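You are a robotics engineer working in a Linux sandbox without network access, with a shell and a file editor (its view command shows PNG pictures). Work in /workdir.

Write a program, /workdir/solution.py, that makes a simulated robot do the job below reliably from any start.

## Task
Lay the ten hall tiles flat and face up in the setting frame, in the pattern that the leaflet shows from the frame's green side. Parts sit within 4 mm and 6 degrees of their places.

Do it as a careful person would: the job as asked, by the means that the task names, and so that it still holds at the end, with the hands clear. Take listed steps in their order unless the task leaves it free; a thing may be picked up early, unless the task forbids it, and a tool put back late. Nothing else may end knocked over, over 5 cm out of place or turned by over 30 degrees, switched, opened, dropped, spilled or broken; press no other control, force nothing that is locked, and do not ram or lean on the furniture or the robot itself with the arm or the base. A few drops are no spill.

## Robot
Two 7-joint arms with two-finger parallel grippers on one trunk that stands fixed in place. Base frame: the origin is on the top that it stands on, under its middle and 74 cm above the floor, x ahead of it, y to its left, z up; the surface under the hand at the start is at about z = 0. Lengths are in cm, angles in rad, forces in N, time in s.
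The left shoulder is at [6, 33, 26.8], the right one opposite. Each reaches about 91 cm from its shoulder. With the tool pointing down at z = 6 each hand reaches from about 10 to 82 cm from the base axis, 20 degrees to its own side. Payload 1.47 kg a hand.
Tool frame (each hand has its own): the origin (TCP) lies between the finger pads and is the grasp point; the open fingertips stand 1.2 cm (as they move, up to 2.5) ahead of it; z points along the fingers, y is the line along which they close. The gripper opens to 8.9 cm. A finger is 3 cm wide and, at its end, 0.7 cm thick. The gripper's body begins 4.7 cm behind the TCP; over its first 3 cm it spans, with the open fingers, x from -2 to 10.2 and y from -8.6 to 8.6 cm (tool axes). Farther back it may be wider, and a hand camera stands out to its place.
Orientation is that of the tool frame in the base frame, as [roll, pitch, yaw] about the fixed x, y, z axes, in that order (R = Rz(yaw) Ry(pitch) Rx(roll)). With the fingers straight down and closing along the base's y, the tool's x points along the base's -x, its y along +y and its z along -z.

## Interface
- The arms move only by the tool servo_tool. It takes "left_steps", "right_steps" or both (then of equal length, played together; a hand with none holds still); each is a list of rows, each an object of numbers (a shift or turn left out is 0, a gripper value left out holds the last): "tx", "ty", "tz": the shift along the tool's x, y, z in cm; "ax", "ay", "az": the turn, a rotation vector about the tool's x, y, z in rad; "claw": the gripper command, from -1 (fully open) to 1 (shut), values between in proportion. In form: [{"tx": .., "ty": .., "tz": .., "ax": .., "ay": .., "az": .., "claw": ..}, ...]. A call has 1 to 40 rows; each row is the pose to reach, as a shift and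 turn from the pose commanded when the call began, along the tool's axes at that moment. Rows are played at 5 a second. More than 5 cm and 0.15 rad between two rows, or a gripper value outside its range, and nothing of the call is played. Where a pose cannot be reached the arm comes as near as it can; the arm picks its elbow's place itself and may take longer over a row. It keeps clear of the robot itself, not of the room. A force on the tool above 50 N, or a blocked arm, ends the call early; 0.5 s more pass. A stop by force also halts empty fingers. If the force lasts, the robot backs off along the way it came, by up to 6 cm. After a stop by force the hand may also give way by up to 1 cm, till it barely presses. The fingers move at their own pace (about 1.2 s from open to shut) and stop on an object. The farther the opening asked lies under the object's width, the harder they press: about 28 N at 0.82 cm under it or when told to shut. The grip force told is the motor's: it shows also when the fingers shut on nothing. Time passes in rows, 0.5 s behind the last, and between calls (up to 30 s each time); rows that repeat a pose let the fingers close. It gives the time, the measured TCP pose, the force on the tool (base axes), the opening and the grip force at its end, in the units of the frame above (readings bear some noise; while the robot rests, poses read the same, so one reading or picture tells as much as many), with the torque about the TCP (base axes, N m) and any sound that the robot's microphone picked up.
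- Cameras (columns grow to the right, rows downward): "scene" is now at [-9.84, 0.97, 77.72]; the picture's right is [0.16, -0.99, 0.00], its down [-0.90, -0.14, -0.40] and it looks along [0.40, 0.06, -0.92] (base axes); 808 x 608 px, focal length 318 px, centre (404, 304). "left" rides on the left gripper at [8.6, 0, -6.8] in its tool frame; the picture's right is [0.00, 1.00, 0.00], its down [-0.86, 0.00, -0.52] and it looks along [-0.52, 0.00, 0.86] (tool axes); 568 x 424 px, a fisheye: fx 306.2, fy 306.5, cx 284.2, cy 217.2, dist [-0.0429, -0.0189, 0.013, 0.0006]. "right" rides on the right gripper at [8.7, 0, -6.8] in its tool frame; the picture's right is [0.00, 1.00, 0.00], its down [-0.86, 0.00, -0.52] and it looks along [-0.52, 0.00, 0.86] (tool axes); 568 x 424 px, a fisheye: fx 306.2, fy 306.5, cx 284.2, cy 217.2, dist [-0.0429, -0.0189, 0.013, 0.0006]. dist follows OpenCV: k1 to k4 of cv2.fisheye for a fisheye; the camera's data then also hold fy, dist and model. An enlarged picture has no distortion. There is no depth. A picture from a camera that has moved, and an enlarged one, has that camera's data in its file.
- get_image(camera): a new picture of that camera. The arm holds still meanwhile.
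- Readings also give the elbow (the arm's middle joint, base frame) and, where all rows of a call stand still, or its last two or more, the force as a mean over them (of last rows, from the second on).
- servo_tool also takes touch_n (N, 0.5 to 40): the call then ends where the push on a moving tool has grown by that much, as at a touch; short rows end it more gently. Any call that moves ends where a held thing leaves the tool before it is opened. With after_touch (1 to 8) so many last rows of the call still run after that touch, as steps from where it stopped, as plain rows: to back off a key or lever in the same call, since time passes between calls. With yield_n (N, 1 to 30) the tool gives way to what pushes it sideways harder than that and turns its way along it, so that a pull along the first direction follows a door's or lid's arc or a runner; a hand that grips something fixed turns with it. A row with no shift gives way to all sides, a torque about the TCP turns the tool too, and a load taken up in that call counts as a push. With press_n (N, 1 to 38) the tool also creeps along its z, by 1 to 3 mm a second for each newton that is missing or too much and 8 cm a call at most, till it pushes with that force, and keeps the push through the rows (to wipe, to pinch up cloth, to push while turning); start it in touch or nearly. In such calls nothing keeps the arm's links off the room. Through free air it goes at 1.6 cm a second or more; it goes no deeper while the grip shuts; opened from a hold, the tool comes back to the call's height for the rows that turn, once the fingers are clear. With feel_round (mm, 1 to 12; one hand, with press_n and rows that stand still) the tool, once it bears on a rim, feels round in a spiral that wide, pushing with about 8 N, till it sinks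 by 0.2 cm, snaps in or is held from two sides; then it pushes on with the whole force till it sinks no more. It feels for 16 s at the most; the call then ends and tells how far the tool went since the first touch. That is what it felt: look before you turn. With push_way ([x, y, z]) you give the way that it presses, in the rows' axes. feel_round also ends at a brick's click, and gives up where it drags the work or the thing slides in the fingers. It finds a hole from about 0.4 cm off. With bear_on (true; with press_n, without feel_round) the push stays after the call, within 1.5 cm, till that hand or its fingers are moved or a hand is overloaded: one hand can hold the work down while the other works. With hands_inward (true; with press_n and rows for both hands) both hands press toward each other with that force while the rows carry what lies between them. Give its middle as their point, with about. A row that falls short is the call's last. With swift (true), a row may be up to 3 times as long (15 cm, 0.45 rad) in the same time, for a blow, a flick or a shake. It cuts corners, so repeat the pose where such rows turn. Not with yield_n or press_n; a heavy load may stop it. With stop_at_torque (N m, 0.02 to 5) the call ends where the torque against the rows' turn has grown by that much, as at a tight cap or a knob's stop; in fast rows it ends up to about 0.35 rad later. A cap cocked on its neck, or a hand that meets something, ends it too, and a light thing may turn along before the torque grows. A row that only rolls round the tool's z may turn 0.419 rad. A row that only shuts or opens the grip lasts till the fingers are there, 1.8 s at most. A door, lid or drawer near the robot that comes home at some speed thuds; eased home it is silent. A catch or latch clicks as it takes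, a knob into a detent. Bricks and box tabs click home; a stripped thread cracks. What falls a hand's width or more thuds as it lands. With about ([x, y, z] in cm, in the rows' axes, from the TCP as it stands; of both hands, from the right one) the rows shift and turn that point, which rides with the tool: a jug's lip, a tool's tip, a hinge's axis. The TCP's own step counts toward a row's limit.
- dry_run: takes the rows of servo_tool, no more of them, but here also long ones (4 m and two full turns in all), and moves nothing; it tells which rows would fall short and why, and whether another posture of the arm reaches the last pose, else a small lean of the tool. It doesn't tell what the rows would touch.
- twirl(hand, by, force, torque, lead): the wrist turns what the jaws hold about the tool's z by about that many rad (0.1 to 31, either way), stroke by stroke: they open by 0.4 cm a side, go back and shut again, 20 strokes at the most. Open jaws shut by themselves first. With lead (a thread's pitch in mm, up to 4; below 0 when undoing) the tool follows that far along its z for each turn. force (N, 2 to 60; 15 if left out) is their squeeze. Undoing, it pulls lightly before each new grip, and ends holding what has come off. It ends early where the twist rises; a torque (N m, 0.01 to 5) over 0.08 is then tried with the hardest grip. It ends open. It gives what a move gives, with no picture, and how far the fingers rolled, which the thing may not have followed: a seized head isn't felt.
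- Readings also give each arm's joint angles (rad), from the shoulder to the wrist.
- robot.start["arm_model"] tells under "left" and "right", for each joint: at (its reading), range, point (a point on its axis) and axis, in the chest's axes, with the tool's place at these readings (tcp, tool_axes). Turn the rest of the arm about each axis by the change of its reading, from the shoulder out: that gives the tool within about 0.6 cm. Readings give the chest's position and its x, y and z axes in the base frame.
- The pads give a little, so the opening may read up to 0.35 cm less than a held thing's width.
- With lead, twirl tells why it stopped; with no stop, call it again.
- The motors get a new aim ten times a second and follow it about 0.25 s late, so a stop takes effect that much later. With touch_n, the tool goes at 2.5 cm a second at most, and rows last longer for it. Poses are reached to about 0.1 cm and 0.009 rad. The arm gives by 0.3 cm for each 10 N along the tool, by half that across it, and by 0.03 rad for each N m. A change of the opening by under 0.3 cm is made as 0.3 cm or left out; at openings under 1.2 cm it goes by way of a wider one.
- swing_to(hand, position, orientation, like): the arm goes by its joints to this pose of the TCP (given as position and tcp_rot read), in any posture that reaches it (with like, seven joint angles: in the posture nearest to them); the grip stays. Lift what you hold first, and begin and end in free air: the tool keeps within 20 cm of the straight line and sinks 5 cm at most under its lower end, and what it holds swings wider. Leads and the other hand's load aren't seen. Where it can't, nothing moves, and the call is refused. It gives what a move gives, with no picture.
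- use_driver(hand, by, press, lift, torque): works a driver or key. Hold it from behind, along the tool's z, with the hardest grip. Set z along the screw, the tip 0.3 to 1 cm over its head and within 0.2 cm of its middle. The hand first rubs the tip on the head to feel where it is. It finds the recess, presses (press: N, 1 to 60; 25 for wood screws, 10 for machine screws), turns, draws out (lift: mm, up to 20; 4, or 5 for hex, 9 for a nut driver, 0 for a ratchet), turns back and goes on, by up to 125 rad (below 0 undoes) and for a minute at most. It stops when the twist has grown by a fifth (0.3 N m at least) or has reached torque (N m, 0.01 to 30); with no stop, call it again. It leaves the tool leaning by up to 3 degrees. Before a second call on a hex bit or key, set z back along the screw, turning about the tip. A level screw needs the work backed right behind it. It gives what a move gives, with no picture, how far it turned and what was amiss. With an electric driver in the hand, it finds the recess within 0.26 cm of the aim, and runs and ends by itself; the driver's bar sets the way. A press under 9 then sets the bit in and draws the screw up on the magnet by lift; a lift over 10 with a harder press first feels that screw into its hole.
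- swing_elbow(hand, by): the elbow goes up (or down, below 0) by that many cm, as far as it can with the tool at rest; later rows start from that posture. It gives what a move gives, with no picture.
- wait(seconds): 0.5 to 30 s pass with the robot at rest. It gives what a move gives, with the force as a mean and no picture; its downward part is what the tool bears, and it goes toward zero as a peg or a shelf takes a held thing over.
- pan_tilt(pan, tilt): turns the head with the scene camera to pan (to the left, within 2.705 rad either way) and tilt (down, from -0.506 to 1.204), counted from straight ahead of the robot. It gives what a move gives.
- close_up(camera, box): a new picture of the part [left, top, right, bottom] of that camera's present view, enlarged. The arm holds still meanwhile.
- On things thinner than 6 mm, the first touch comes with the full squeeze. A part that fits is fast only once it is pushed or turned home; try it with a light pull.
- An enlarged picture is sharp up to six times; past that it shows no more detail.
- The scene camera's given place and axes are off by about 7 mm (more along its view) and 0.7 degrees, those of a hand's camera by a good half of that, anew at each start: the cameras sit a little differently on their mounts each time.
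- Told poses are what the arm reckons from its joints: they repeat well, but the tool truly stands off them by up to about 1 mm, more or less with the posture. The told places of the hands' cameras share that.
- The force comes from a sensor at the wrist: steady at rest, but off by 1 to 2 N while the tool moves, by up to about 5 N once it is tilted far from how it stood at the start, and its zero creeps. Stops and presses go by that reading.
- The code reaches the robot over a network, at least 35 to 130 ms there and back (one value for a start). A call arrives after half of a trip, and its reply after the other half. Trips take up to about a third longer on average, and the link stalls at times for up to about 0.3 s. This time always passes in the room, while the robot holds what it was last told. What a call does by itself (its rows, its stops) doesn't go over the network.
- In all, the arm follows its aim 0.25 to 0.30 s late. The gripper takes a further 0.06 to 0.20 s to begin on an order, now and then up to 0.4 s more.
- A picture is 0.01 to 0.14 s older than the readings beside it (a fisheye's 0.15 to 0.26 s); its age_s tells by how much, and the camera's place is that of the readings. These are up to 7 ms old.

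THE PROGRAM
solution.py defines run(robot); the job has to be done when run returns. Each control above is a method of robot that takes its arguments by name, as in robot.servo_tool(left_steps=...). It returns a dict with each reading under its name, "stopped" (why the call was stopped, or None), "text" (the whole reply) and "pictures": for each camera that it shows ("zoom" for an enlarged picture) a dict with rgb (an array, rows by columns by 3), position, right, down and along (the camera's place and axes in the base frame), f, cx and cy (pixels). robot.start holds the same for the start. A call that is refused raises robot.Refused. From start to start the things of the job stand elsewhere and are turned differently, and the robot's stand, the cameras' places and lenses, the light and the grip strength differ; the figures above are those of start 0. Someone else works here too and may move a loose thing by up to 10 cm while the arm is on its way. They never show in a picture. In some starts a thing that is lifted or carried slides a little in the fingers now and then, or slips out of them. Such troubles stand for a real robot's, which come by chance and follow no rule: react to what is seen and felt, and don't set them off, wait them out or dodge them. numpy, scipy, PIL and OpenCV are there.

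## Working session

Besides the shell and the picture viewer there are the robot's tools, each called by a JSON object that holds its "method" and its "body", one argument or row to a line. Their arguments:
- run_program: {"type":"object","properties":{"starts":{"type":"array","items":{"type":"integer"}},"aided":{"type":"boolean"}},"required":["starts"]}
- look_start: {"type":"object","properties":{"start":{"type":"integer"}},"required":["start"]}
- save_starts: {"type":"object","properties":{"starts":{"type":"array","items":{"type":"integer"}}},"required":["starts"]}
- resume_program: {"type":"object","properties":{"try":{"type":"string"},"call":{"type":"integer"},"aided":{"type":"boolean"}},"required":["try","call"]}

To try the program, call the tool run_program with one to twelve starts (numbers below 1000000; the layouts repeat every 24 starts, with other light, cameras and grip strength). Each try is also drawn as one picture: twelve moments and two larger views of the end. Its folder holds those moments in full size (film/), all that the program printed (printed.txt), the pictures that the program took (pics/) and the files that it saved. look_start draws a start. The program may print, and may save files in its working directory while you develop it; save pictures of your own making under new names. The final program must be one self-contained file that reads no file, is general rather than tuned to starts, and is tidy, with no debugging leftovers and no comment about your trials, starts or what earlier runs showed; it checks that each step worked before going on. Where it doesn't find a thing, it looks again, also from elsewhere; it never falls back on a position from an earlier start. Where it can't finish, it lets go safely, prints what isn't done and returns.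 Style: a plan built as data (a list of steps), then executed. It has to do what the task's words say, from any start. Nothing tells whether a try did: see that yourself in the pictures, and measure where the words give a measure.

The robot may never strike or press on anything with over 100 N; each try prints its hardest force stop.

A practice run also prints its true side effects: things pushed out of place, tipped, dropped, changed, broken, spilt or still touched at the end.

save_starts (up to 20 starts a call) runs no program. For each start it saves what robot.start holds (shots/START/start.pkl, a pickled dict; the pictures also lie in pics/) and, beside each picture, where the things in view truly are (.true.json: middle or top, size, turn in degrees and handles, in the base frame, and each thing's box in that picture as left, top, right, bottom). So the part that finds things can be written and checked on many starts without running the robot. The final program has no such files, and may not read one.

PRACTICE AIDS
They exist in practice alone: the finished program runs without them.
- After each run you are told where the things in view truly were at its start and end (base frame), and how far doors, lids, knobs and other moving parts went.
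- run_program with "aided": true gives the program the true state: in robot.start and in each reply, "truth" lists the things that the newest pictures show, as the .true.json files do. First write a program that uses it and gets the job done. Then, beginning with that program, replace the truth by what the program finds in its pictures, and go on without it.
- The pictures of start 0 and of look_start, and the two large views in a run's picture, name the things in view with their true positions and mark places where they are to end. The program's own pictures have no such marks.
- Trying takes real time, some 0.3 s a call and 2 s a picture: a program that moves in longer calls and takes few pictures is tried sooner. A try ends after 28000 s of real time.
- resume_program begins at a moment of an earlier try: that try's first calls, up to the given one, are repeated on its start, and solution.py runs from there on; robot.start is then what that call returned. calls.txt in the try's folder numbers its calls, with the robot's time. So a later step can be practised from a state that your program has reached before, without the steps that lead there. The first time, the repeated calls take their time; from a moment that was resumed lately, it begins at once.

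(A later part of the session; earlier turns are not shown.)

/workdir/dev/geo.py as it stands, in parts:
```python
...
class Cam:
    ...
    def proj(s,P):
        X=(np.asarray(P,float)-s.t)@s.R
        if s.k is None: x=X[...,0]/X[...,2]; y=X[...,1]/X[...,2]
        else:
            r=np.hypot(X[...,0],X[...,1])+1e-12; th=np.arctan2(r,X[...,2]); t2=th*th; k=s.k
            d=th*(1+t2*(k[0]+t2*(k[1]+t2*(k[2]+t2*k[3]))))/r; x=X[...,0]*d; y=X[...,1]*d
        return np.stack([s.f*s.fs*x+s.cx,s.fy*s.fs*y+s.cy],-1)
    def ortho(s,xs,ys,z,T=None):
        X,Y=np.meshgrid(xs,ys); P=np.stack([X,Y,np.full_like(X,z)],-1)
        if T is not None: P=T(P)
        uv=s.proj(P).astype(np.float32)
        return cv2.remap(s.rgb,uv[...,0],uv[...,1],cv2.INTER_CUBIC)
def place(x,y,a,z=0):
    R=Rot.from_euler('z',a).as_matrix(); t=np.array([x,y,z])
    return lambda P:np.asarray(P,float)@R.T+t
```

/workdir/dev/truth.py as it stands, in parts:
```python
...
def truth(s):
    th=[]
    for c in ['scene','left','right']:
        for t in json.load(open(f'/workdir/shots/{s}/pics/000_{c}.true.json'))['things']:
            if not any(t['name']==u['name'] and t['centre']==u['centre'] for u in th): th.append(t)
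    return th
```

```bash
cd /workdir/dev; cat >> geo.py <<'E'
def ray(c,uv):
    x=(uv[0]-c.cx)/c.f;y=(uv[1]-c.cy)/c.fy
    return c.R@np.array([x,y,1])
def hit(c,uv,z):
    d=ray(c,uv); return c.t+d*(z-c.t[2])/d[2]
E
cat > t4.py <<'E'
from geo import *
np.set_printoptions(precision=1,suppress=True)
L=pickle.load(open('../runs/007_start0/log.pkl','rb'))
c=Cam(L[2]['pic'])
for n,uv,z in [('table nl',(88,464),0),('table fl',(205,184),0),('table fr',(617,185),0),('table nr',(728,472),0),('wall floor',(179,479),-74),('wall floor',(0,485),-74)]: print(n,hit(c,uv,z))
z=pickle.load(open('../runs/007_start0/log.pkl','rb'))
import json
p=json.load(open('../runs/004_start0/pics/003_zoom.json')); p['rgb']=cv2.imread('../runs/004_start0/pics/003_zoom.png')[...,::-1].copy()
c=Cam(p)
uv=np.array([(110,7),(790,115),(623,579),(78,474)],float)
def corners(x,h=29.7):
    T=place(x[0],x[1],x[2]); a=x[3]
    return T([(-21,-9.65+h*np.sin(a),x[4]+h*np.cos(a)),(21,-9.65+h*np.sin(a),x[4]+h*np.cos(a)),(21,-9.65,x[4]),(-21,-9.65,x[4])])
s=least_squares(lambda x:(c.proj(corners(x,x[5]))-uv).ravel(),[62,-2,-1.66,0.4,0,29.7]); print(np.array2string(s.x,precision=3),s.fun)
x=s.x
T=lambda P:place(*x[:3])(np.stack([P[...,0],-9.65+P[...,1]*np.sin(x[3]),x[4]+P[...,1]*np.cos(x[3])],-1))
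im=c.ortho(np.arange(-24,24,.05),np.arange(33,-3,-.05),0,T)
for u in range(-20,21,5): cv2.line(im,(int((u+24)/.05),0),(int((u+24)/.05),720),(0,255,255),1)
for u in range(0,31,5): cv2.line(im,(0,int((33-u)/.05)),(960,int((33-u)/.05)),(0,255,255),1)
f=L[0]['pic']['rgb']
cv2.imwrite('v.png',np.hstack([im,cv2.resize(L[2]['pic']['rgb'][250:550,0:300],(720,720))])[...,::-1])
E
python3 t4.py
```

```text
table nl [-9.2 69.4  0. ]
table fl [76.1 68.   0. ]
table fr [ 75.8 -72.3   0. ]
table nr [-10.5 -70.4   0. ]
wall floor [-14.6  94.4 -74. ]
wall floor [-16.8 168.2 -74. ]
[62.342 -2.927 -1.652  0.511  1.263 30.076] [ 0.3  0.9  0.5 -0.6 -0.6  0.2 -0.4 -0.4]
```

View /workdir/dev/v.png

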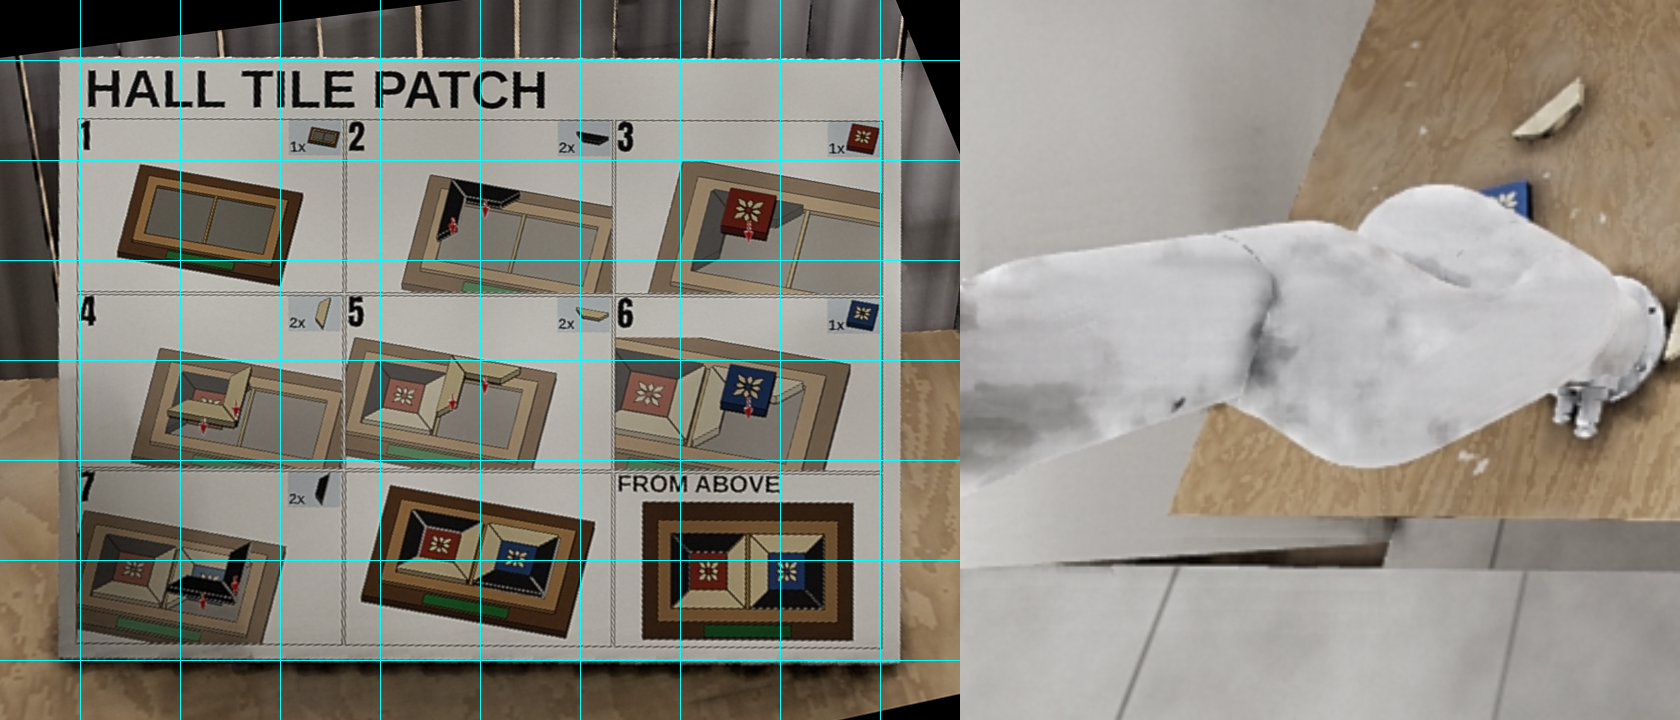

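```bash
cd /workdir; ls; ls dev runs; cat dev/geo.py; cat dev/motion0.py; cat dev/truth.py; cat dev/base.py
```

```text
dev
pics
runs
shots
solution.py
start0
dev:
base.py
geo.py
grid0.png
grid1.png
grid2.png
grid3.png
motion0.py
survey.py
t1.py
t2.py
t3.py
t4.py
truth.py
v.png
v2.png

runs:
002_start1
004_start0
005_start0
006_start0
007_start0
008_start0
import numpy as np, cv2, pickle
from scipy.spatial.transform import Rotation as Rot
from scipy.optimize import least_squares
from scipy.ndimage import map_coordinates
class Cam:
    def __init__(s,p,corr=None):
        s.p=p; s.rgb=p['rgb']
        R=np.array([p['right'],p['down'],p['along']],float).T
        U,_,Vt=np.linalg.svd(R); s.R0=U@Vt; s.t0=np.array(p['position'],float)
        s.f=p['f']; s.fy=p.get('fy',p['f']); s.cx=p['cx']; s.cy=p['cy']
        s.k=np.array(p['dist']) if p.get('model')=='fisheye' else None
        s.set(np.zeros(6) if corr is None else corr)
    def set(s,c):
        s.t=s.t0+s.R0@c[:3]; s.R=s.R0@Rot.from_rotvec(c[3:6]).as_matrix(); s.fs=1+(c[6] if len(c)>6 else 0)
    def proj(s,P):
        X=(np.asarray(P,float)-s.t)@s.R
        if s.k is None: x=X[...,0]/X[...,2]; y=X[...,1]/X[...,2]
        else:
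            r=np.hypot(X[...,0],X[...,1])+1e-12; th=np.arctan2(r,X[...,2]); t2=th*th; k=s.k
            d=th*(1+t2*(k[0]+t2*(k[1]+t2*(k[2]+t2*k[3]))))/r; x=X[...,0]*d; y=X[...,1]*d
        return np.stack([s.f*s.fs*x+s.cx,s.fy*s.fs*y+s.cy],-1)
    def ortho(s,xs,ys,z,T=None):
        X,Y=np.meshgrid(xs,ys); P=np.stack([X,Y,np.full_like(X,z)],-1)
        if T is not None: P=T(P)
        uv=s.proj(P).astype(np.float32)
        return cv2.remap(s.rgb,uv[...,0],uv[...,1],cv2.INTER_CUBIC)
def place(x,y,a,z=0):
    R=Rot.from_euler('z',a).as_matrix(); t=np.array([x,y,z])
    return lambda P:np.asarray(P,float)@R.T+t
def ray(c,uv):
    x=(uv[0]-c.cx)/c.f;y=(uv[1]-c.cy)/c.fy
    return c.R@np.array([x,y,1])
def hit(c,uv,z):
    d=ray(c,uv); return c.t+d*(z-c.t[2])/d[2]
import numpy as np, pickle
from scipy.spatial.transform import Rotation as Rot
def down(yaw): return Rot.from_euler('xyz',[np.pi,0,yaw]).as_matrix()
def wrap(a): return (a+np.pi)%(2*np.pi)-np.pi
class Arm:
    def __init__(s,B,name):
        s.B=B;s.n=name;s.side=1 if name=='left' else -1;s.base=np.array([6,33.*s.side]);s.sync()
    def meas(s): return np.array(s.B.r[s.n+'_position']),Rot.from_euler('xyz',s.B.r[s.n+'_tcp_rot']).as_matrix()
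    def sync(s): s.p,s.R=s.meas()
    def polar(s,p,yaw,near=0,lean=(0,0)):
        d=np.array(p[:2])-s.base; az=np.arctan2(d[1],d[0])
        return np.array([az,np.hypot(*d),p[2],near+wrap(yaw-az-near),*lean])
    def q(s):
        up=-s.R[:,2]; l=up[:2]/np.sinc(np.arccos(np.clip(up[2],-1,1))/np.pi); R=Rot.from_rotvec([l[1],-l[0],0]).as_matrix()@s.R
        return s.polar(s.p,np.arctan2(R[1,0],R[0,0]),s.side*s.B.r[s.n+'_joint angles'][6],l)
    def pose(s,q): return np.r_[s.base+q[1]*np.array([np.cos(q[0]),np.sin(q[0])]),q[2]],Rot.from_rotvec([-q[5],q[4],0]).as_matrix()@down(q[0]+q[3])
    def rows(s,qs,step,turn,claw=None):
        rows=[];a=s.q()
        for b in qs:
            b=np.r_[b,0,0][:6];d=b-a
            n=int(max(np.linalg.norm([d[0]*max(a[1],b[1]),d[1],d[2]])/step,np.linalg.norm([d[0]+d[3],d[4],d[5]])/turn))+1
            for i in range(1,n+1):
                p,R=s.pose(a+d*i/n); t=s.R.T@(p-s.p); w=Rot.from_matrix(s.R.T@R).as_rotvec()
                row=dict(zip(['tx','ty','tz','ax','ay','az'],map(float,np.r_[t,w])))
                if claw is not None: row['claw']=claw
                rows.append(row)
            a=b
        return rows
    def go(s,qs,claw=None,step=3.5,**kw):
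        for q in qs:
            q=np.r_[q,0,0][:6]; rows=s.rows([q],step,0.13,claw)
            assert len(rows)<=40,len(rows)
            r=s.B.r=s.B.robot.servo_tool(**{s.n+'_steps':rows},**kw)
            s.p,s.R=s.pose(q); p,R=s.meas()
            if np.linalg.norm(p-s.p)>0.3 or r['stopped']: print('SHORT',q,p,r['stopped'],r['text'].split('clock')[0],r['text'].split('head pan')[1][20:]); s.sync()
    def dry(s,qs,claw=None):
        return s.B.robot.dry_run(**{s.n+'_steps':s.rows(qs,14,0.5,claw)})['text']
    def show(s,tag=''):
        r=s.B.r;q=s.q(); e=np.array(r[s.n+'_elbow'][:2])-s.base
        print(tag,s.n,q.round(2),r[s.n+'_joint angles'],'elbow rad %.0f lat %.0f z %.0f'%(e@[np.cos(q[0]),np.sin(q[0])],e@[-np.sin(q[0]),np.cos(q[0])],r[s.n+'_elbow'][2]),(s.meas()[0]-s.p).round(2),Rot.from_matrix(s.R.T@s.meas()[1]).as_rotvec().round(3))
class B:
    def __init__(s,robot):
        s.robot=robot; s.r=robot.start; s.log=[]; s.L=Arm(s,'left'); s.R=Arm(s,'right')
    def pic(s,cam,tag,box=None):
        z=s.robot.get_image(camera=cam) if box is None else s.robot.close_up(camera=cam,box=box)
        p=z['pictures'][cam if box is None else 'zoom']
        s.log.append(dict(tag=tag,cam=cam,pic=p,r={k:v for k,v in s.r.items() if k not in('pictures','arm_model')},truth=z.get('truth')))
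    def save(s): pickle.dump(s.log,open('log.pkl','wb'))
import json
def truth(s):
    th=[]
    for c in ['scene','left','right']:
        for t in json.load(open(f'/workdir/shots/{s}/pics/000_{c}.true.json'))['things']:
            if not any(t['name']==u['name'] and t['centre']==u['centre'] for u in th): th.append(t)
    return th
import numpy as np, pickle
from scipy.spatial.transform import Rotation as Rot
def pose(r,h): return np.array(r[h+'_position']), Rot.from_euler('xyz',r[h+'_tcp_rot']).as_matrix()
def down(yaw): return Rot.from_euler('xyz',[np.pi,0,yaw]).as_matrix()
class B:
    def __init__(s,robot):
        s.robot=robot; s.r=robot.start; s.log=[]
    def go(s,h,p,R,claw=None,step=3,**kw):
        p0,R0=pose(s.r,h)
        d=R0.T@(np.array(p,float)-p0); w=Rot.from_matrix(R0.T@R).as_rotvec()
        n=int(max(np.linalg.norm(d)/step,np.linalg.norm(w)/0.12))+1
        rows=[]
        for i in range(1,n+1):
            a=d*i/n;b=w*i/n
            row=dict(tx=a[0],ty=a[1],tz=a[2],ax=b[0],ay=b[1],az=b[2])
            if claw is not None: row['claw']=claw
            rows.append({k:float(v) for k,v in row.items()})
        s.r=s.robot.servo_tool(**{h+'_steps':rows},**kw)
        if s.r['stopped']: print('STOP',s.r['stopped'])
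        return s.r
    def claw(s,h,c):
        s.r=s.robot.servo_tool(**{h+'_steps':[dict(claw=c)]*2}); return s.r
    def show(s,h,tag=''):
        r=s.r
        print(tag,r['clock'],r[h+'_position'],r[h+'_tcp_rot'],'F',r[h+'_contact_force'],'w',r[h+'_width'],r[h+'_finger_force'],r['stopped'])
    def pic(s,cam,tag,box=None):
        z=s.robot.get_image(camera=cam) if box is None else s.robot.close_up(camera=cam,box=box)
        p=z['pictures'][cam if box is None else 'zoom']
        s.log.append(dict(tag=tag,cam=cam,pic=p,r={k:v for k,v in s.r.items() if k not in('pictures','arm_model')},truth=z.get('truth')))
    def save(s): pickle.dump(s.log,open('log.pkl','wb'))
```

View /workdir/start0/pics/000_scene.png

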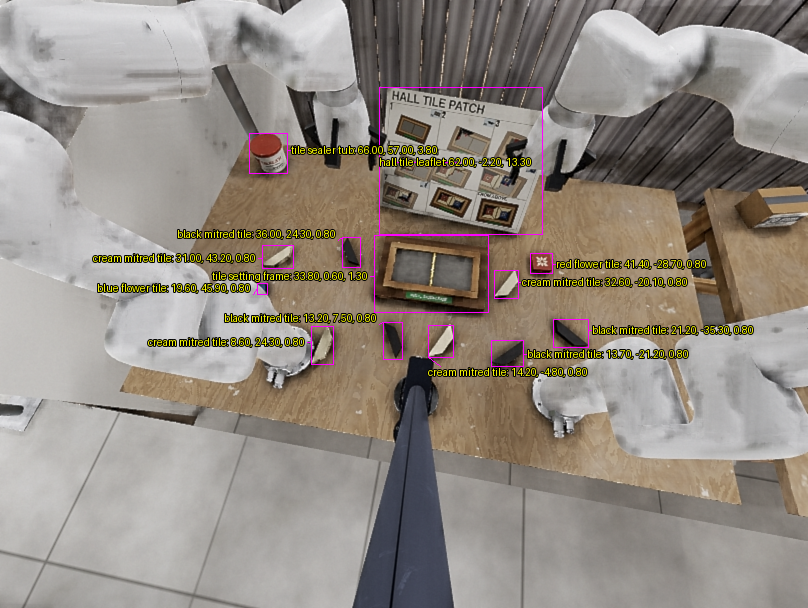

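```bash
cd /workdir; cat dev/t2.py; python3 -c "
import pickle,json
for r in ['005','006','007','008']:
    L=pickle.load(open(f'runs/{r}_start0/log.pkl','rb'))
    print(r,[(i,l['tag'],l['cam']) for i,l in enumerate(L)])
s=pickle.load(open('shots/0/start.pkl','rb'))
print(s.keys()); print(json.dumps(s['arm_model'])); print({k:(v if k!='rgb' else v.shape) for k,v in s['pictures']['left'].items()})
"; python3 -c "import matplotlib; print(matplotlib.__version__)"
```

```text
from geo import *
import sys
L=pickle.load(open('../runs/005_start0/log.pkl','rb'))
L=[l for l in L if l['tag']=='frame']
cams=[Cam(l['pic']) for l in L]
# dims
names=['ou','ov','iu','iv','su','lu','lv0','lv1','zl','zr']
d0=np.array([12.15,6.87,10.35,5.07,0.2,6,7.5,9.2,1.8,2.6])
def edges(d):
    ou,ov,iu,iv,su,lu,lv0,lv1,zl,zr=d
    E=[] # a,b,outward normal (from bright to dark), kind
    for s in(-1,1):
        E+=[((-11.5,s*ov,zr),(11.5,s*ov,zr),(0,s,0),'o'),((s*ou,-6.3,zr),(s*ou,6.3,zr),(s,0,0),'o'),((s*iu,-4.5,zr),(s*iu,4.5,zr),(-s,0,0),'i')]
        for t in(-1,1): E+=[((t*0.8,s*iv,zr),(t*9.8,s*iv,zr),(0,-s,0),'i')]
        E+=[((s*lu,-7.8,zl),(s*lu,-8.9,zl),(s,0,0),'l')]
        E+=[((s*su,-4.5,zr),(s*su,4.5,zr),(s,0,0),'s')]
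    E+=[((-5.5,-lv1,zl),(5.5,-lv1,zl),(0,-1,0),'l')]
    return E
def pts(d):
    P=[];N=[];K=[];I=[]
    for j,(a,b,n,k) in enumerate(edges(d)):
        a0,b0=edges(d0)[j][:2]
        m=max(2,int(np.linalg.norm(np.subtract(a0,b0))/0.4))
        P.append(np.linspace(a,b,m));N+=[n]*m;K+=[k]*m;I+=[j]*m
    return np.vstack(P),np.array(N,float),np.array(K),np.array(I)
def measure(c,P,N,K,rng):
    uv=c.proj(P); Tn=np.cross(N,[0,0,1]); t=c.proj(P+Tn*0.05)-uv; t/=np.linalg.norm(t,axis=1)[:,None]
    n=np.stack([-t[:,1],t[:,0]],1); n*=np.sign(((c.proj(P+N*0.05)-uv)*n).sum(1))[:,None]
    s=np.arange(-rng-2,rng+2.01,0.25)
    im=c.rgb.astype(np.float32)
    Q=uv[:,None,None]+s[None,:,None,None]*n[:,None,None]+np.array([-2,-1,0,1,2])[None,None,:,None]*t[:,None,None]
    V=cv2.remap(im,Q[...,0].reshape(len(P),-1).astype(np.float32),Q[...,1].reshape(len(P),-1).astype(np.float32),cv2.INTER_CUBIC).reshape(len(P),len(s),5,3).mean(2)
    sig=np.where((K=='l')[:,None],V[...,1]-V[...,0],V[...,0])
    from scipy.ndimage import gaussian_filter1d
    g=-gaussian_filter1d(sig,2.5,axis=1,order=1)*4
    g[:,:8]=0;g[:,-8:]=0
    j=g.argmax(1); r=np.arange(len(P)); j=np.clip(j,1,len(s)-2)
    off=s[j]+0.25*0.5*(g[r,j-1]-g[r,j+1])/(g[r,j-1]-2*g[r,j]+g[r,j+1]-1e-9)
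    ok=(g[r,j]>8)&(abs(off)<rng-0.2)&(uv[:,0]>8)&(uv[:,0]<560)&(uv[:,1]>8)&(uv[:,1]<265)&(np.hypot(uv[:,0]-284,uv[:,1]-217)<280)
    sil=((c.t-P)*N).sum(1)<0
    return uv+off[:,None]*n,n,ok,sil
x=np.concatenate([[33.8,0.6,np.radians(-89)],np.zeros(7),d0,[0],np.zeros(6*len(cams))])
only_sil=len(sys.argv)>1
for it in range(4):
    def unpack(x): return place(*x[:3]),x[3:10],x[10:20],x[20],x[21:].reshape(-1,6)
    T,cc,d,bias,dv=unpack(x); P,N,K,I=pts(d); Rz=Rot.from_euler('z',x[2]).as_matrix()
    M=[]
    for c,e in zip(cams,dv):
        c.set(cc+np.r_[e,0]); m=list(measure(c,T(P),N@Rz.T,K,[5,3,2,2][it]))
        if only_sil: m[2]&=m[3]|(K=='l')
        m[2]&=m[3]|(K!='s')
        M.append(m)
    def res(x,full=False):
        T,cc,d,bias,dv=unpack(x); W=T(pts(d)[0]); out=[]
        for c,e,(q,n,ok,sil) in zip(cams,dv,M):
            c.set(cc+np.r_[e,0]); out.append((((c.proj(W)-q)*n).sum(1)+bias)[ok])
        if full: return out
        return np.concatenate(out+[(dv/np.array([.03]*3+[.001]*3)).ravel(),[(d[9]-2.6)/.02,cc[6]/0.01]])
    s=least_squares(res,x,loss='soft_l1',f_scale=0.3,x_scale='jac',max_nfev=12); x=s.x
    np.set_printoptions(precision=3,suppress=True,linewidth=150)
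    print(x[:2],np.degrees(x[2]),x[3:6],np.degrees(x[6:9]),x[9],dict(zip(names,x[10:20].round(3).tolist())),'bias',x[20])
o=res(x,True)
for r,e,(q,n,ok,sil) in zip(o,x[21:].reshape(-1,6),M):
    print(len(r),'%.2f'%(1.48*np.median(abs(r))),'sil %.2f non %.2f'%(np.median(r[sil[ok]]),np.median(r[~sil[ok]])),e[:3],np.degrees(e[3:]))
005 [(0, 'frame', 'right'), (1, 'frame', 'right'), (2, 'frame', 'right'), (3, 'frame', 'right'), (4, 'frame', 'right'), (5, 'frame', 'right'), (6, 'frame', 'right'), (7, 'frame', 'right'), (8, 'frame', 'right'), (9, 'frame', 'right'), (10, 'frame', 'right'), (11, 'frame', 'right'), (12, 'frame', 'right'), (13, 'frame', 'right'), (14, 'frame', 'right'), (15, 'frame', 'right'), (16, 'frame', 'right'), (17, 'tile', 'right'), (18, 'tilez', 'right'), (19, 'tilez', 'right'), (20, 'tile', 'right'), (21, 'tilez', 'right'), (22, 'fingers', 'right'), (23, 'fingers', 'right'), (24, 'fingers', 'right'), (25, 'fingers', 'right'), (26, 'fingers', 'right'), (27, 'fingers', 'right')]
006 [(0, 'cream hover', 'right'), (1, 'cream hover', 'right'), (2, 'cream low', 'right'), (3, 'cream gripped', 'right'), (4, 'cream lifted', 'right'), (5, 'cream over', 'right'), (6, 'cream side', 'left'), (7, 'cream sidez', 'left'), (8, 'cream sidez', 'left'), (9, 'red hover', 'right'), (10, 'red hover', 'right'), (11, 'red low', 'right'), (12, 'red gripped', 'right'), (13, 'red lifted', 'right'), (14, 'red over', 'right'), (15, 'red side', 'left'), (16, 'red sidez', 'left'), (17, 'red sidez', 'left'), (18, 'black hover', 'right'), (19, 'black hover', 'right'), (20, 'black low', 'right'), (21, 'black gripped', 'right'), (22, 'black lifted', 'right'), (23, 'black over', 'right'), (24, 'black side', 'left'), (25, 'black sidez', 'left'), (26, 'black sidez', 'left')]
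007 [(0, 'park', 'left'), (1, 'park', 'right'), (2, 'park', 'scene'), (3, 'post', 'right'), (4, 'post', 'right')]
008 [(0, 'drag', 'left'), (1, 'drag', 'left'), (2, 'drag', 'left'), (3, 'drag', 'right'), (4, 'drag', 'right'), (5, 'drag', 'right')]
dict_keys(['stopped', 'text', 'clock', 'left_position', 'left_tcp_rot', 'left_contact_force', 'left_ft_torque', 'left_width', 'left_finger_force', 'left_joint angles', 'left_elbow', 'right_position', 'right_tcp_rot', 'right_contact_force', 'right_ft_torque', 'right_width', 'right_finger_force', 'right_joint angles', 'right_elbow', 'chest position', 'chest axes', 'head pan, tilt', 'pictures', 'arm_model'])
{"left": {"at": [1.42558, -0.41294, -1.03673, 2.18672, -0.38048, 1.19904, -2.56965], "range": [[-3.05433, 3.05433], [-2.02458, 2.05949], [-3.05433, 3.05433], [-0.05236, 3.15905], [-3.05433, 3.05433], [-1.65806, 3.10669], [-3.05433, 3.05433]], "point": [[6.0, 33.0, 0.0], [6.0, 33.0, 0.0], [4.3, 44.64, 26.84], [9.12, 42.87, 27.91], [39.72, 26.6, 22.21], [39.72, 26.6, 22.21], [46.12, 22.49, 12.52]], "axis": [[0.0, 0.0, -1.0], [0.9895, 0.1447, 0.0], [0.0581, -0.3971, -0.9159], [0.3896, 0.8537, -0.3455], [-0.7838, 0.5043, 0.3623], [0.5413, 0.8408, 0.0007], [-0.0012, -0.0001, 1.0]], "slides": [false, false, false, false, false, false, false], "tcp": [46.14, 22.49, -2.46], "tool_axes": [[-1.0, 0.0, -0.0012], [0.0, 1.0, 0.0001], [0.0012, 0.0001, -1.0]]}, "right": {"at": [1.76348, -0.56043, -1.20079, 2.11255, -0.54123, 1.29451, -2.35654], "range": [[-3.05433, 3.05433], [-2.02458, 2.05949], [-3.05433, 3.05433], [-0.05236, 3.15905], [-3.05433, 3.05433], [-1.65806, 3.10669], [-3.05433, 3.05433]], "point": [[6.0, -33.0, 0.0], [6.0, -33.0, 0.0], [8.98, -48.29, 24.82], [13.48, -45.77, 25.83], [40.91, -24.04, 22.91], [40.91, -24.04, 22.91], [46.3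, -18.67, 13.21]], "axis": [[0.0, 0.0, 1.0], [-0.9815, -0.1915, 0.0], [0.1018, -0.5217, 0.847], [-0.5062, 0.7058, 0.4956], [0.6813, 0.6796, -0.272], [-0.7063, 0.7079, -0.0002], [0.0006, 0.0004, -1.0]], "slides": [false, false, false, false, false, false, false], "tcp": [46.31, -18.67, -1.77], "tool_axes": [[-1.0, 0.0008, -0.0006], [0.0008, 1.0, 0.0004], [0.0006, 0.0004, -1.0]]}}
{'position': array([37.45, 22.5 , 31.14]), 'right': array([-0.0018,  1.    ,  0.0012]), 'down': array([0.855 , 0.0009, 0.5186]), 'along': array([ 0.5186,  0.002 , -0.855 ]), 'f': 306.2, 'cx': 284.2, 'cy': 217.2, 'fy': 306.5, 'dist': array([-0.0429, -0.0189,  0.013 ,  0.0006]), 'model': 'fisheye', 'age_s': 0.167, 'rgb': (424, 568, 3)}Traceback (most recent call last):
  File "<string>", line 1, in <module>
    import matplotlib; print(matplotlib.__version__)
    ^^^^^^^^^^^^^^^^^
ModuleNotFoundError: No module named 'matplotlib'
```

```bash
cd /workdir/dev; python3 -c "
from truth import truth
import numpy as np
for s in range(24):
    T=truth(s)
    d={t['name']:t for t in T}
    f=d['tile setting frame']; l=d.get('hall tile leaflet'); b=d.get('tile sealer tub')
    print(s,'F',f['centre'][:2],f['yaw'],'L',l and (l['centre'][:2],l['yaw']),'T',b and b['centre'][:2], set(t['name'] for t in T if 'tile' not in t['name']))
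print(truth(0)[0])
"
```

```text
0 F [33.8, 0.6] -89.0 L ([62.0, -2.2], -95.0) T [66.0, 57.0] set()
1 F [34.4, 21.6] -6.0 L ([64.8, 24.3], -100.0) T None set()
2 F [35.9, -9.8] -89.0 L ([60.1, -9.7], -88.0) T None set()
3 F [30.1, -37.9] 175.0 L ([58.4, -35.4], -93.0) T None set()
4 F [33.1, 5.3] -88.0 L ([59.9, -8.9], -86.0) T None set()
5 F [29.4, 20.9] -98.0 L ([60.1, 14.7], -99.0) T None set()
6 F [35.4, -10.2] -95.0 L ([59.9, -5.3], -90.0) T None set()
7 F [26.1, -3.3] 1.0 L ([59.9, 9.8], -91.0) T None set()
8 F [34.4, -7.6] 106.0 L ([61.8, -8.6], -95.0) T None set()
9 F [42.4, 25.1] -68.0 L ([57.2, -1.4], -133.0) T None set()
10 F [32.6, 23.8] -95.0 L ([67.2, 26.2], -93.0) T None set()
11 F [40.8, -13.1] -45.0 L ([61.1, 0.8], -37.0) T None set()
12 F [43.7, -31.6] 49.0 L ([61.5, 0.1], -43.0) T None set()
13 F [33.2, -9.7] -102.0 L ([59.2, -5.8], -86.0) T None set()
14 F [32.8, 14.2] -88.0 L ([58.8, 8.6], -87.0) T None set()
15 F [32.1, -11.5] 99.0 L ([61.7, -0.6], -94.0) T None set()
16 F [35.2, -3.1] -94.0 L ([60.8, 6.2], -91.0) T None set()
17 F [27.4, 0.4] 122.0 L ([56.8, 4.0], -92.0) T None set()
18 F [27.4, -14.7] 47.0 L ([66.1, -1.4], -47.0) T None set()
19 F [34.4, -3.4] -99.0 L ([62.7, -1.2], -91.0) T None set()
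20 F [34.7, 10.6] -80.0 L ([59.2, 24.5], -89.0) T None set()
21 F [38.2, -9.8] -53.0 L ([61.2, 1.3], -41.0) T None set()
22 F [36.3, 31.7] -9.0 L None T None set()
23 F [32.5, -21.8] 34.0 L ([58.0, 4.1], -50.0) T None set()
{'name': 'tile setting frame', 'centre': [33.8, 0.6, 1.3], 'size': [29.0, 19.0, 2.6], 'yaw': -89.0, 'tilt': 0, 'foot_top_z': [0.0, 2.6], 'box': [374, 235, 488, 312]}
```

```bash
cd /workdir/dev; cat > layouts.py <<'EOF'
from truth import truth
import numpy as np, cv2
S=2.6
def px(p): return (int(195-p[1]*S),int(235-p[0]*S))
ims=[]
for s in range(24):
    im=np.full((290,390,3),235,np.uint8)
    for b in[(6,33),(6,-33)]:
        cv2.circle(im,px(b),int(6.3*S),(90,90,90),-1); cv2.circle(im,px(b),int(19*S),(190,190,190),1); cv2.circle(im,px(b),int(72*S),(190,190,190),1)
    cv2.circle(im,px((0,0)),int(6*S),(60,60,60),-1)
    for t in truth(s):
        a=np.radians(t['yaw']);R=np.array([[np.cos(a),-np.sin(a)],[np.sin(a),np.cos(a)]]);w,h=t['size'][:2]
        P=np.array([[-w,-h],[w,-h],[w,h],[-w,h]])/2
        if 'mitred' in t['name']: P[2:,0]*=.5
        n=t['name'];col=(0,0,0) if 'black' in n else (120,200,220) if 'cream' in n else (0,0,220) if 'red' in n.split() else (220,80,0) if 'blue' in n else (60,110,160) if 'frame' in n else (200,160,200)
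        cv2.fillPoly(im,[np.array([px(p) for p in P@R.T+t['centre'][:2]])],col)
        if 'frame' in n: cv2.line(im,px(R@[-6,-8.2]+t['centre'][:2]),px(R@[6,-8.2]+t['centre'][:2]),(0,220,0),4)
    cv2.putText(im,str(s),(5,20),0,.7,(0,0,0),2); im[-1]=0; im[:,-1]=0
    ims.append(im)
for k in range(2): cv2.imwrite(f'grid{k}.png',np.vstack([np.hstack(ims[12*k+4*i:12*k+4*i+4]) for i in range(3)]))
EOF
python3 layouts.py
```

```text
(no output)
```

View /workdir/dev/grid0.png

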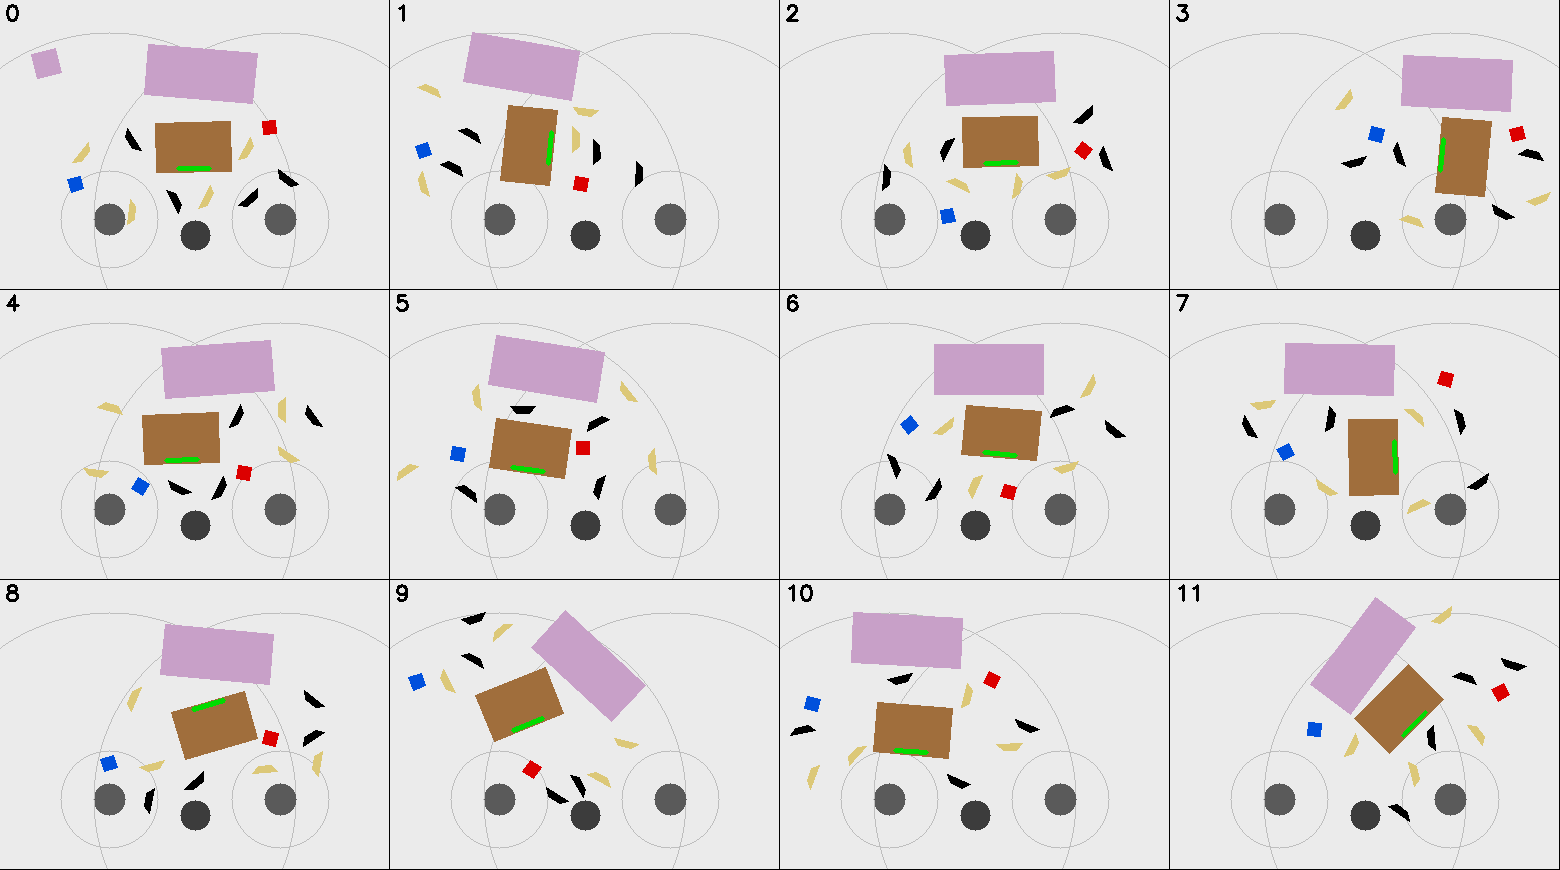

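View /workdir/dev/grid1.png

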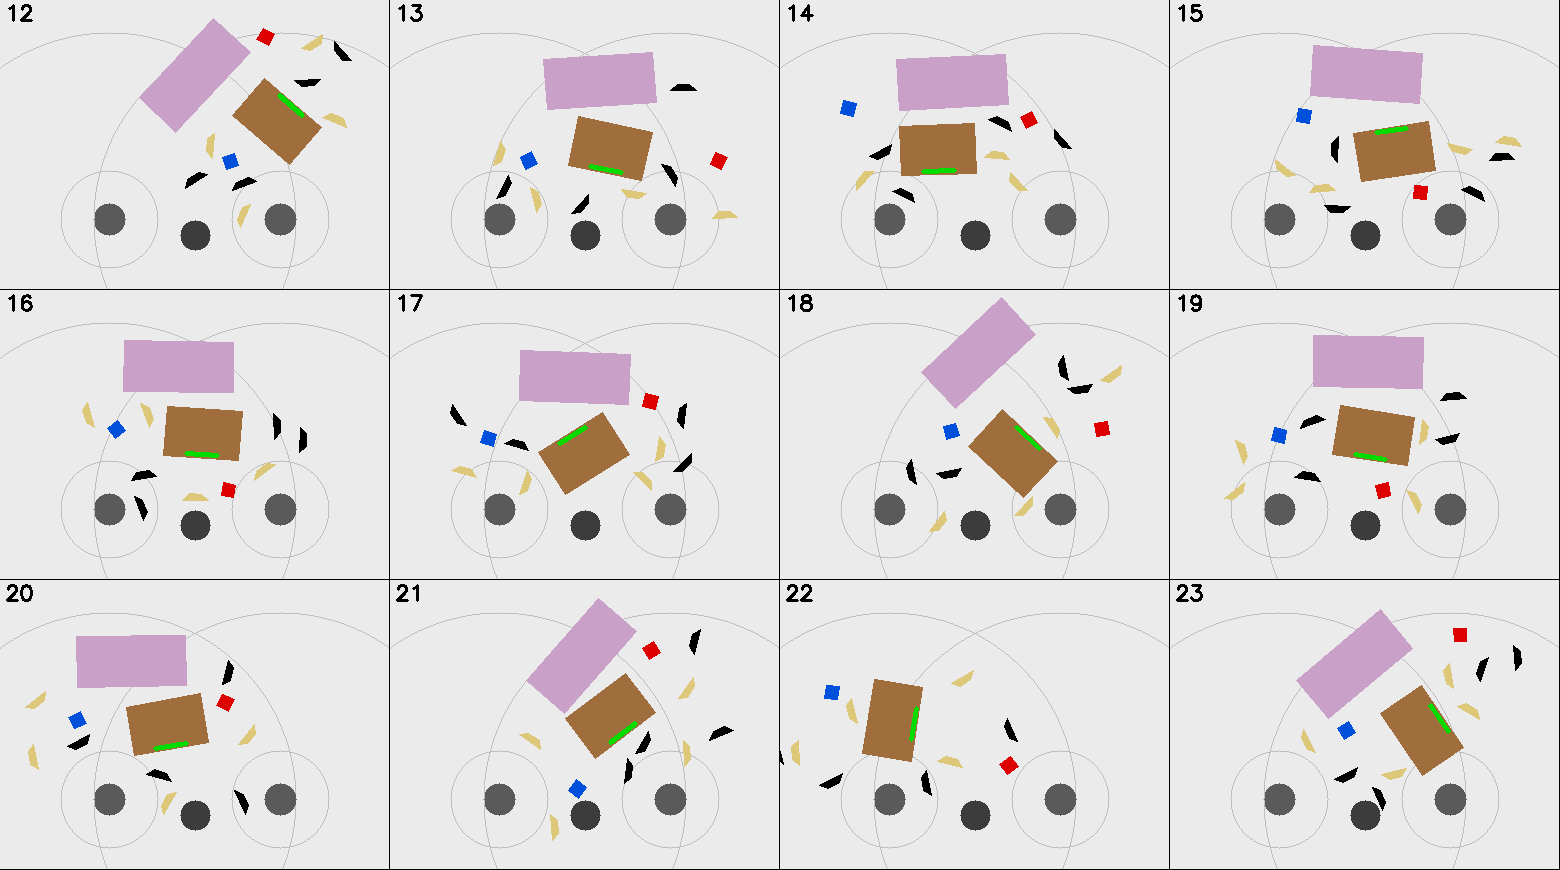

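```bash
cd /workdir/dev; python3 -c "
import pickle,numpy as np,cv2
L=pickle.load(open('../runs/006_start0/log.pkl','rb'))
ids=[0,4,5,9,13,14,18,22,23]
im=np.vstack([np.hstack([L[i]['pic']['rgb'] for i in ids[3*r:3*r+3]]) for r in range(3)])
cv2.imwrite('v.png',im[...,::-1])
L7=pickle.load(open('../runs/007_start0/log.pkl','rb'))
a=np.hstack([L[6]['pic']['rgb'],L[15]['pic']['rgb'],L[24]['pic']['rgb']])
b=np.hstack([L7[2]['pic']['rgb'],cv2.resize(L7[0]['pic']['rgb'],(896,608))])
cv2.imwrite('v2.png',np.vstack([a,b])[...,::-1])
"
```

```text
(no output)
```

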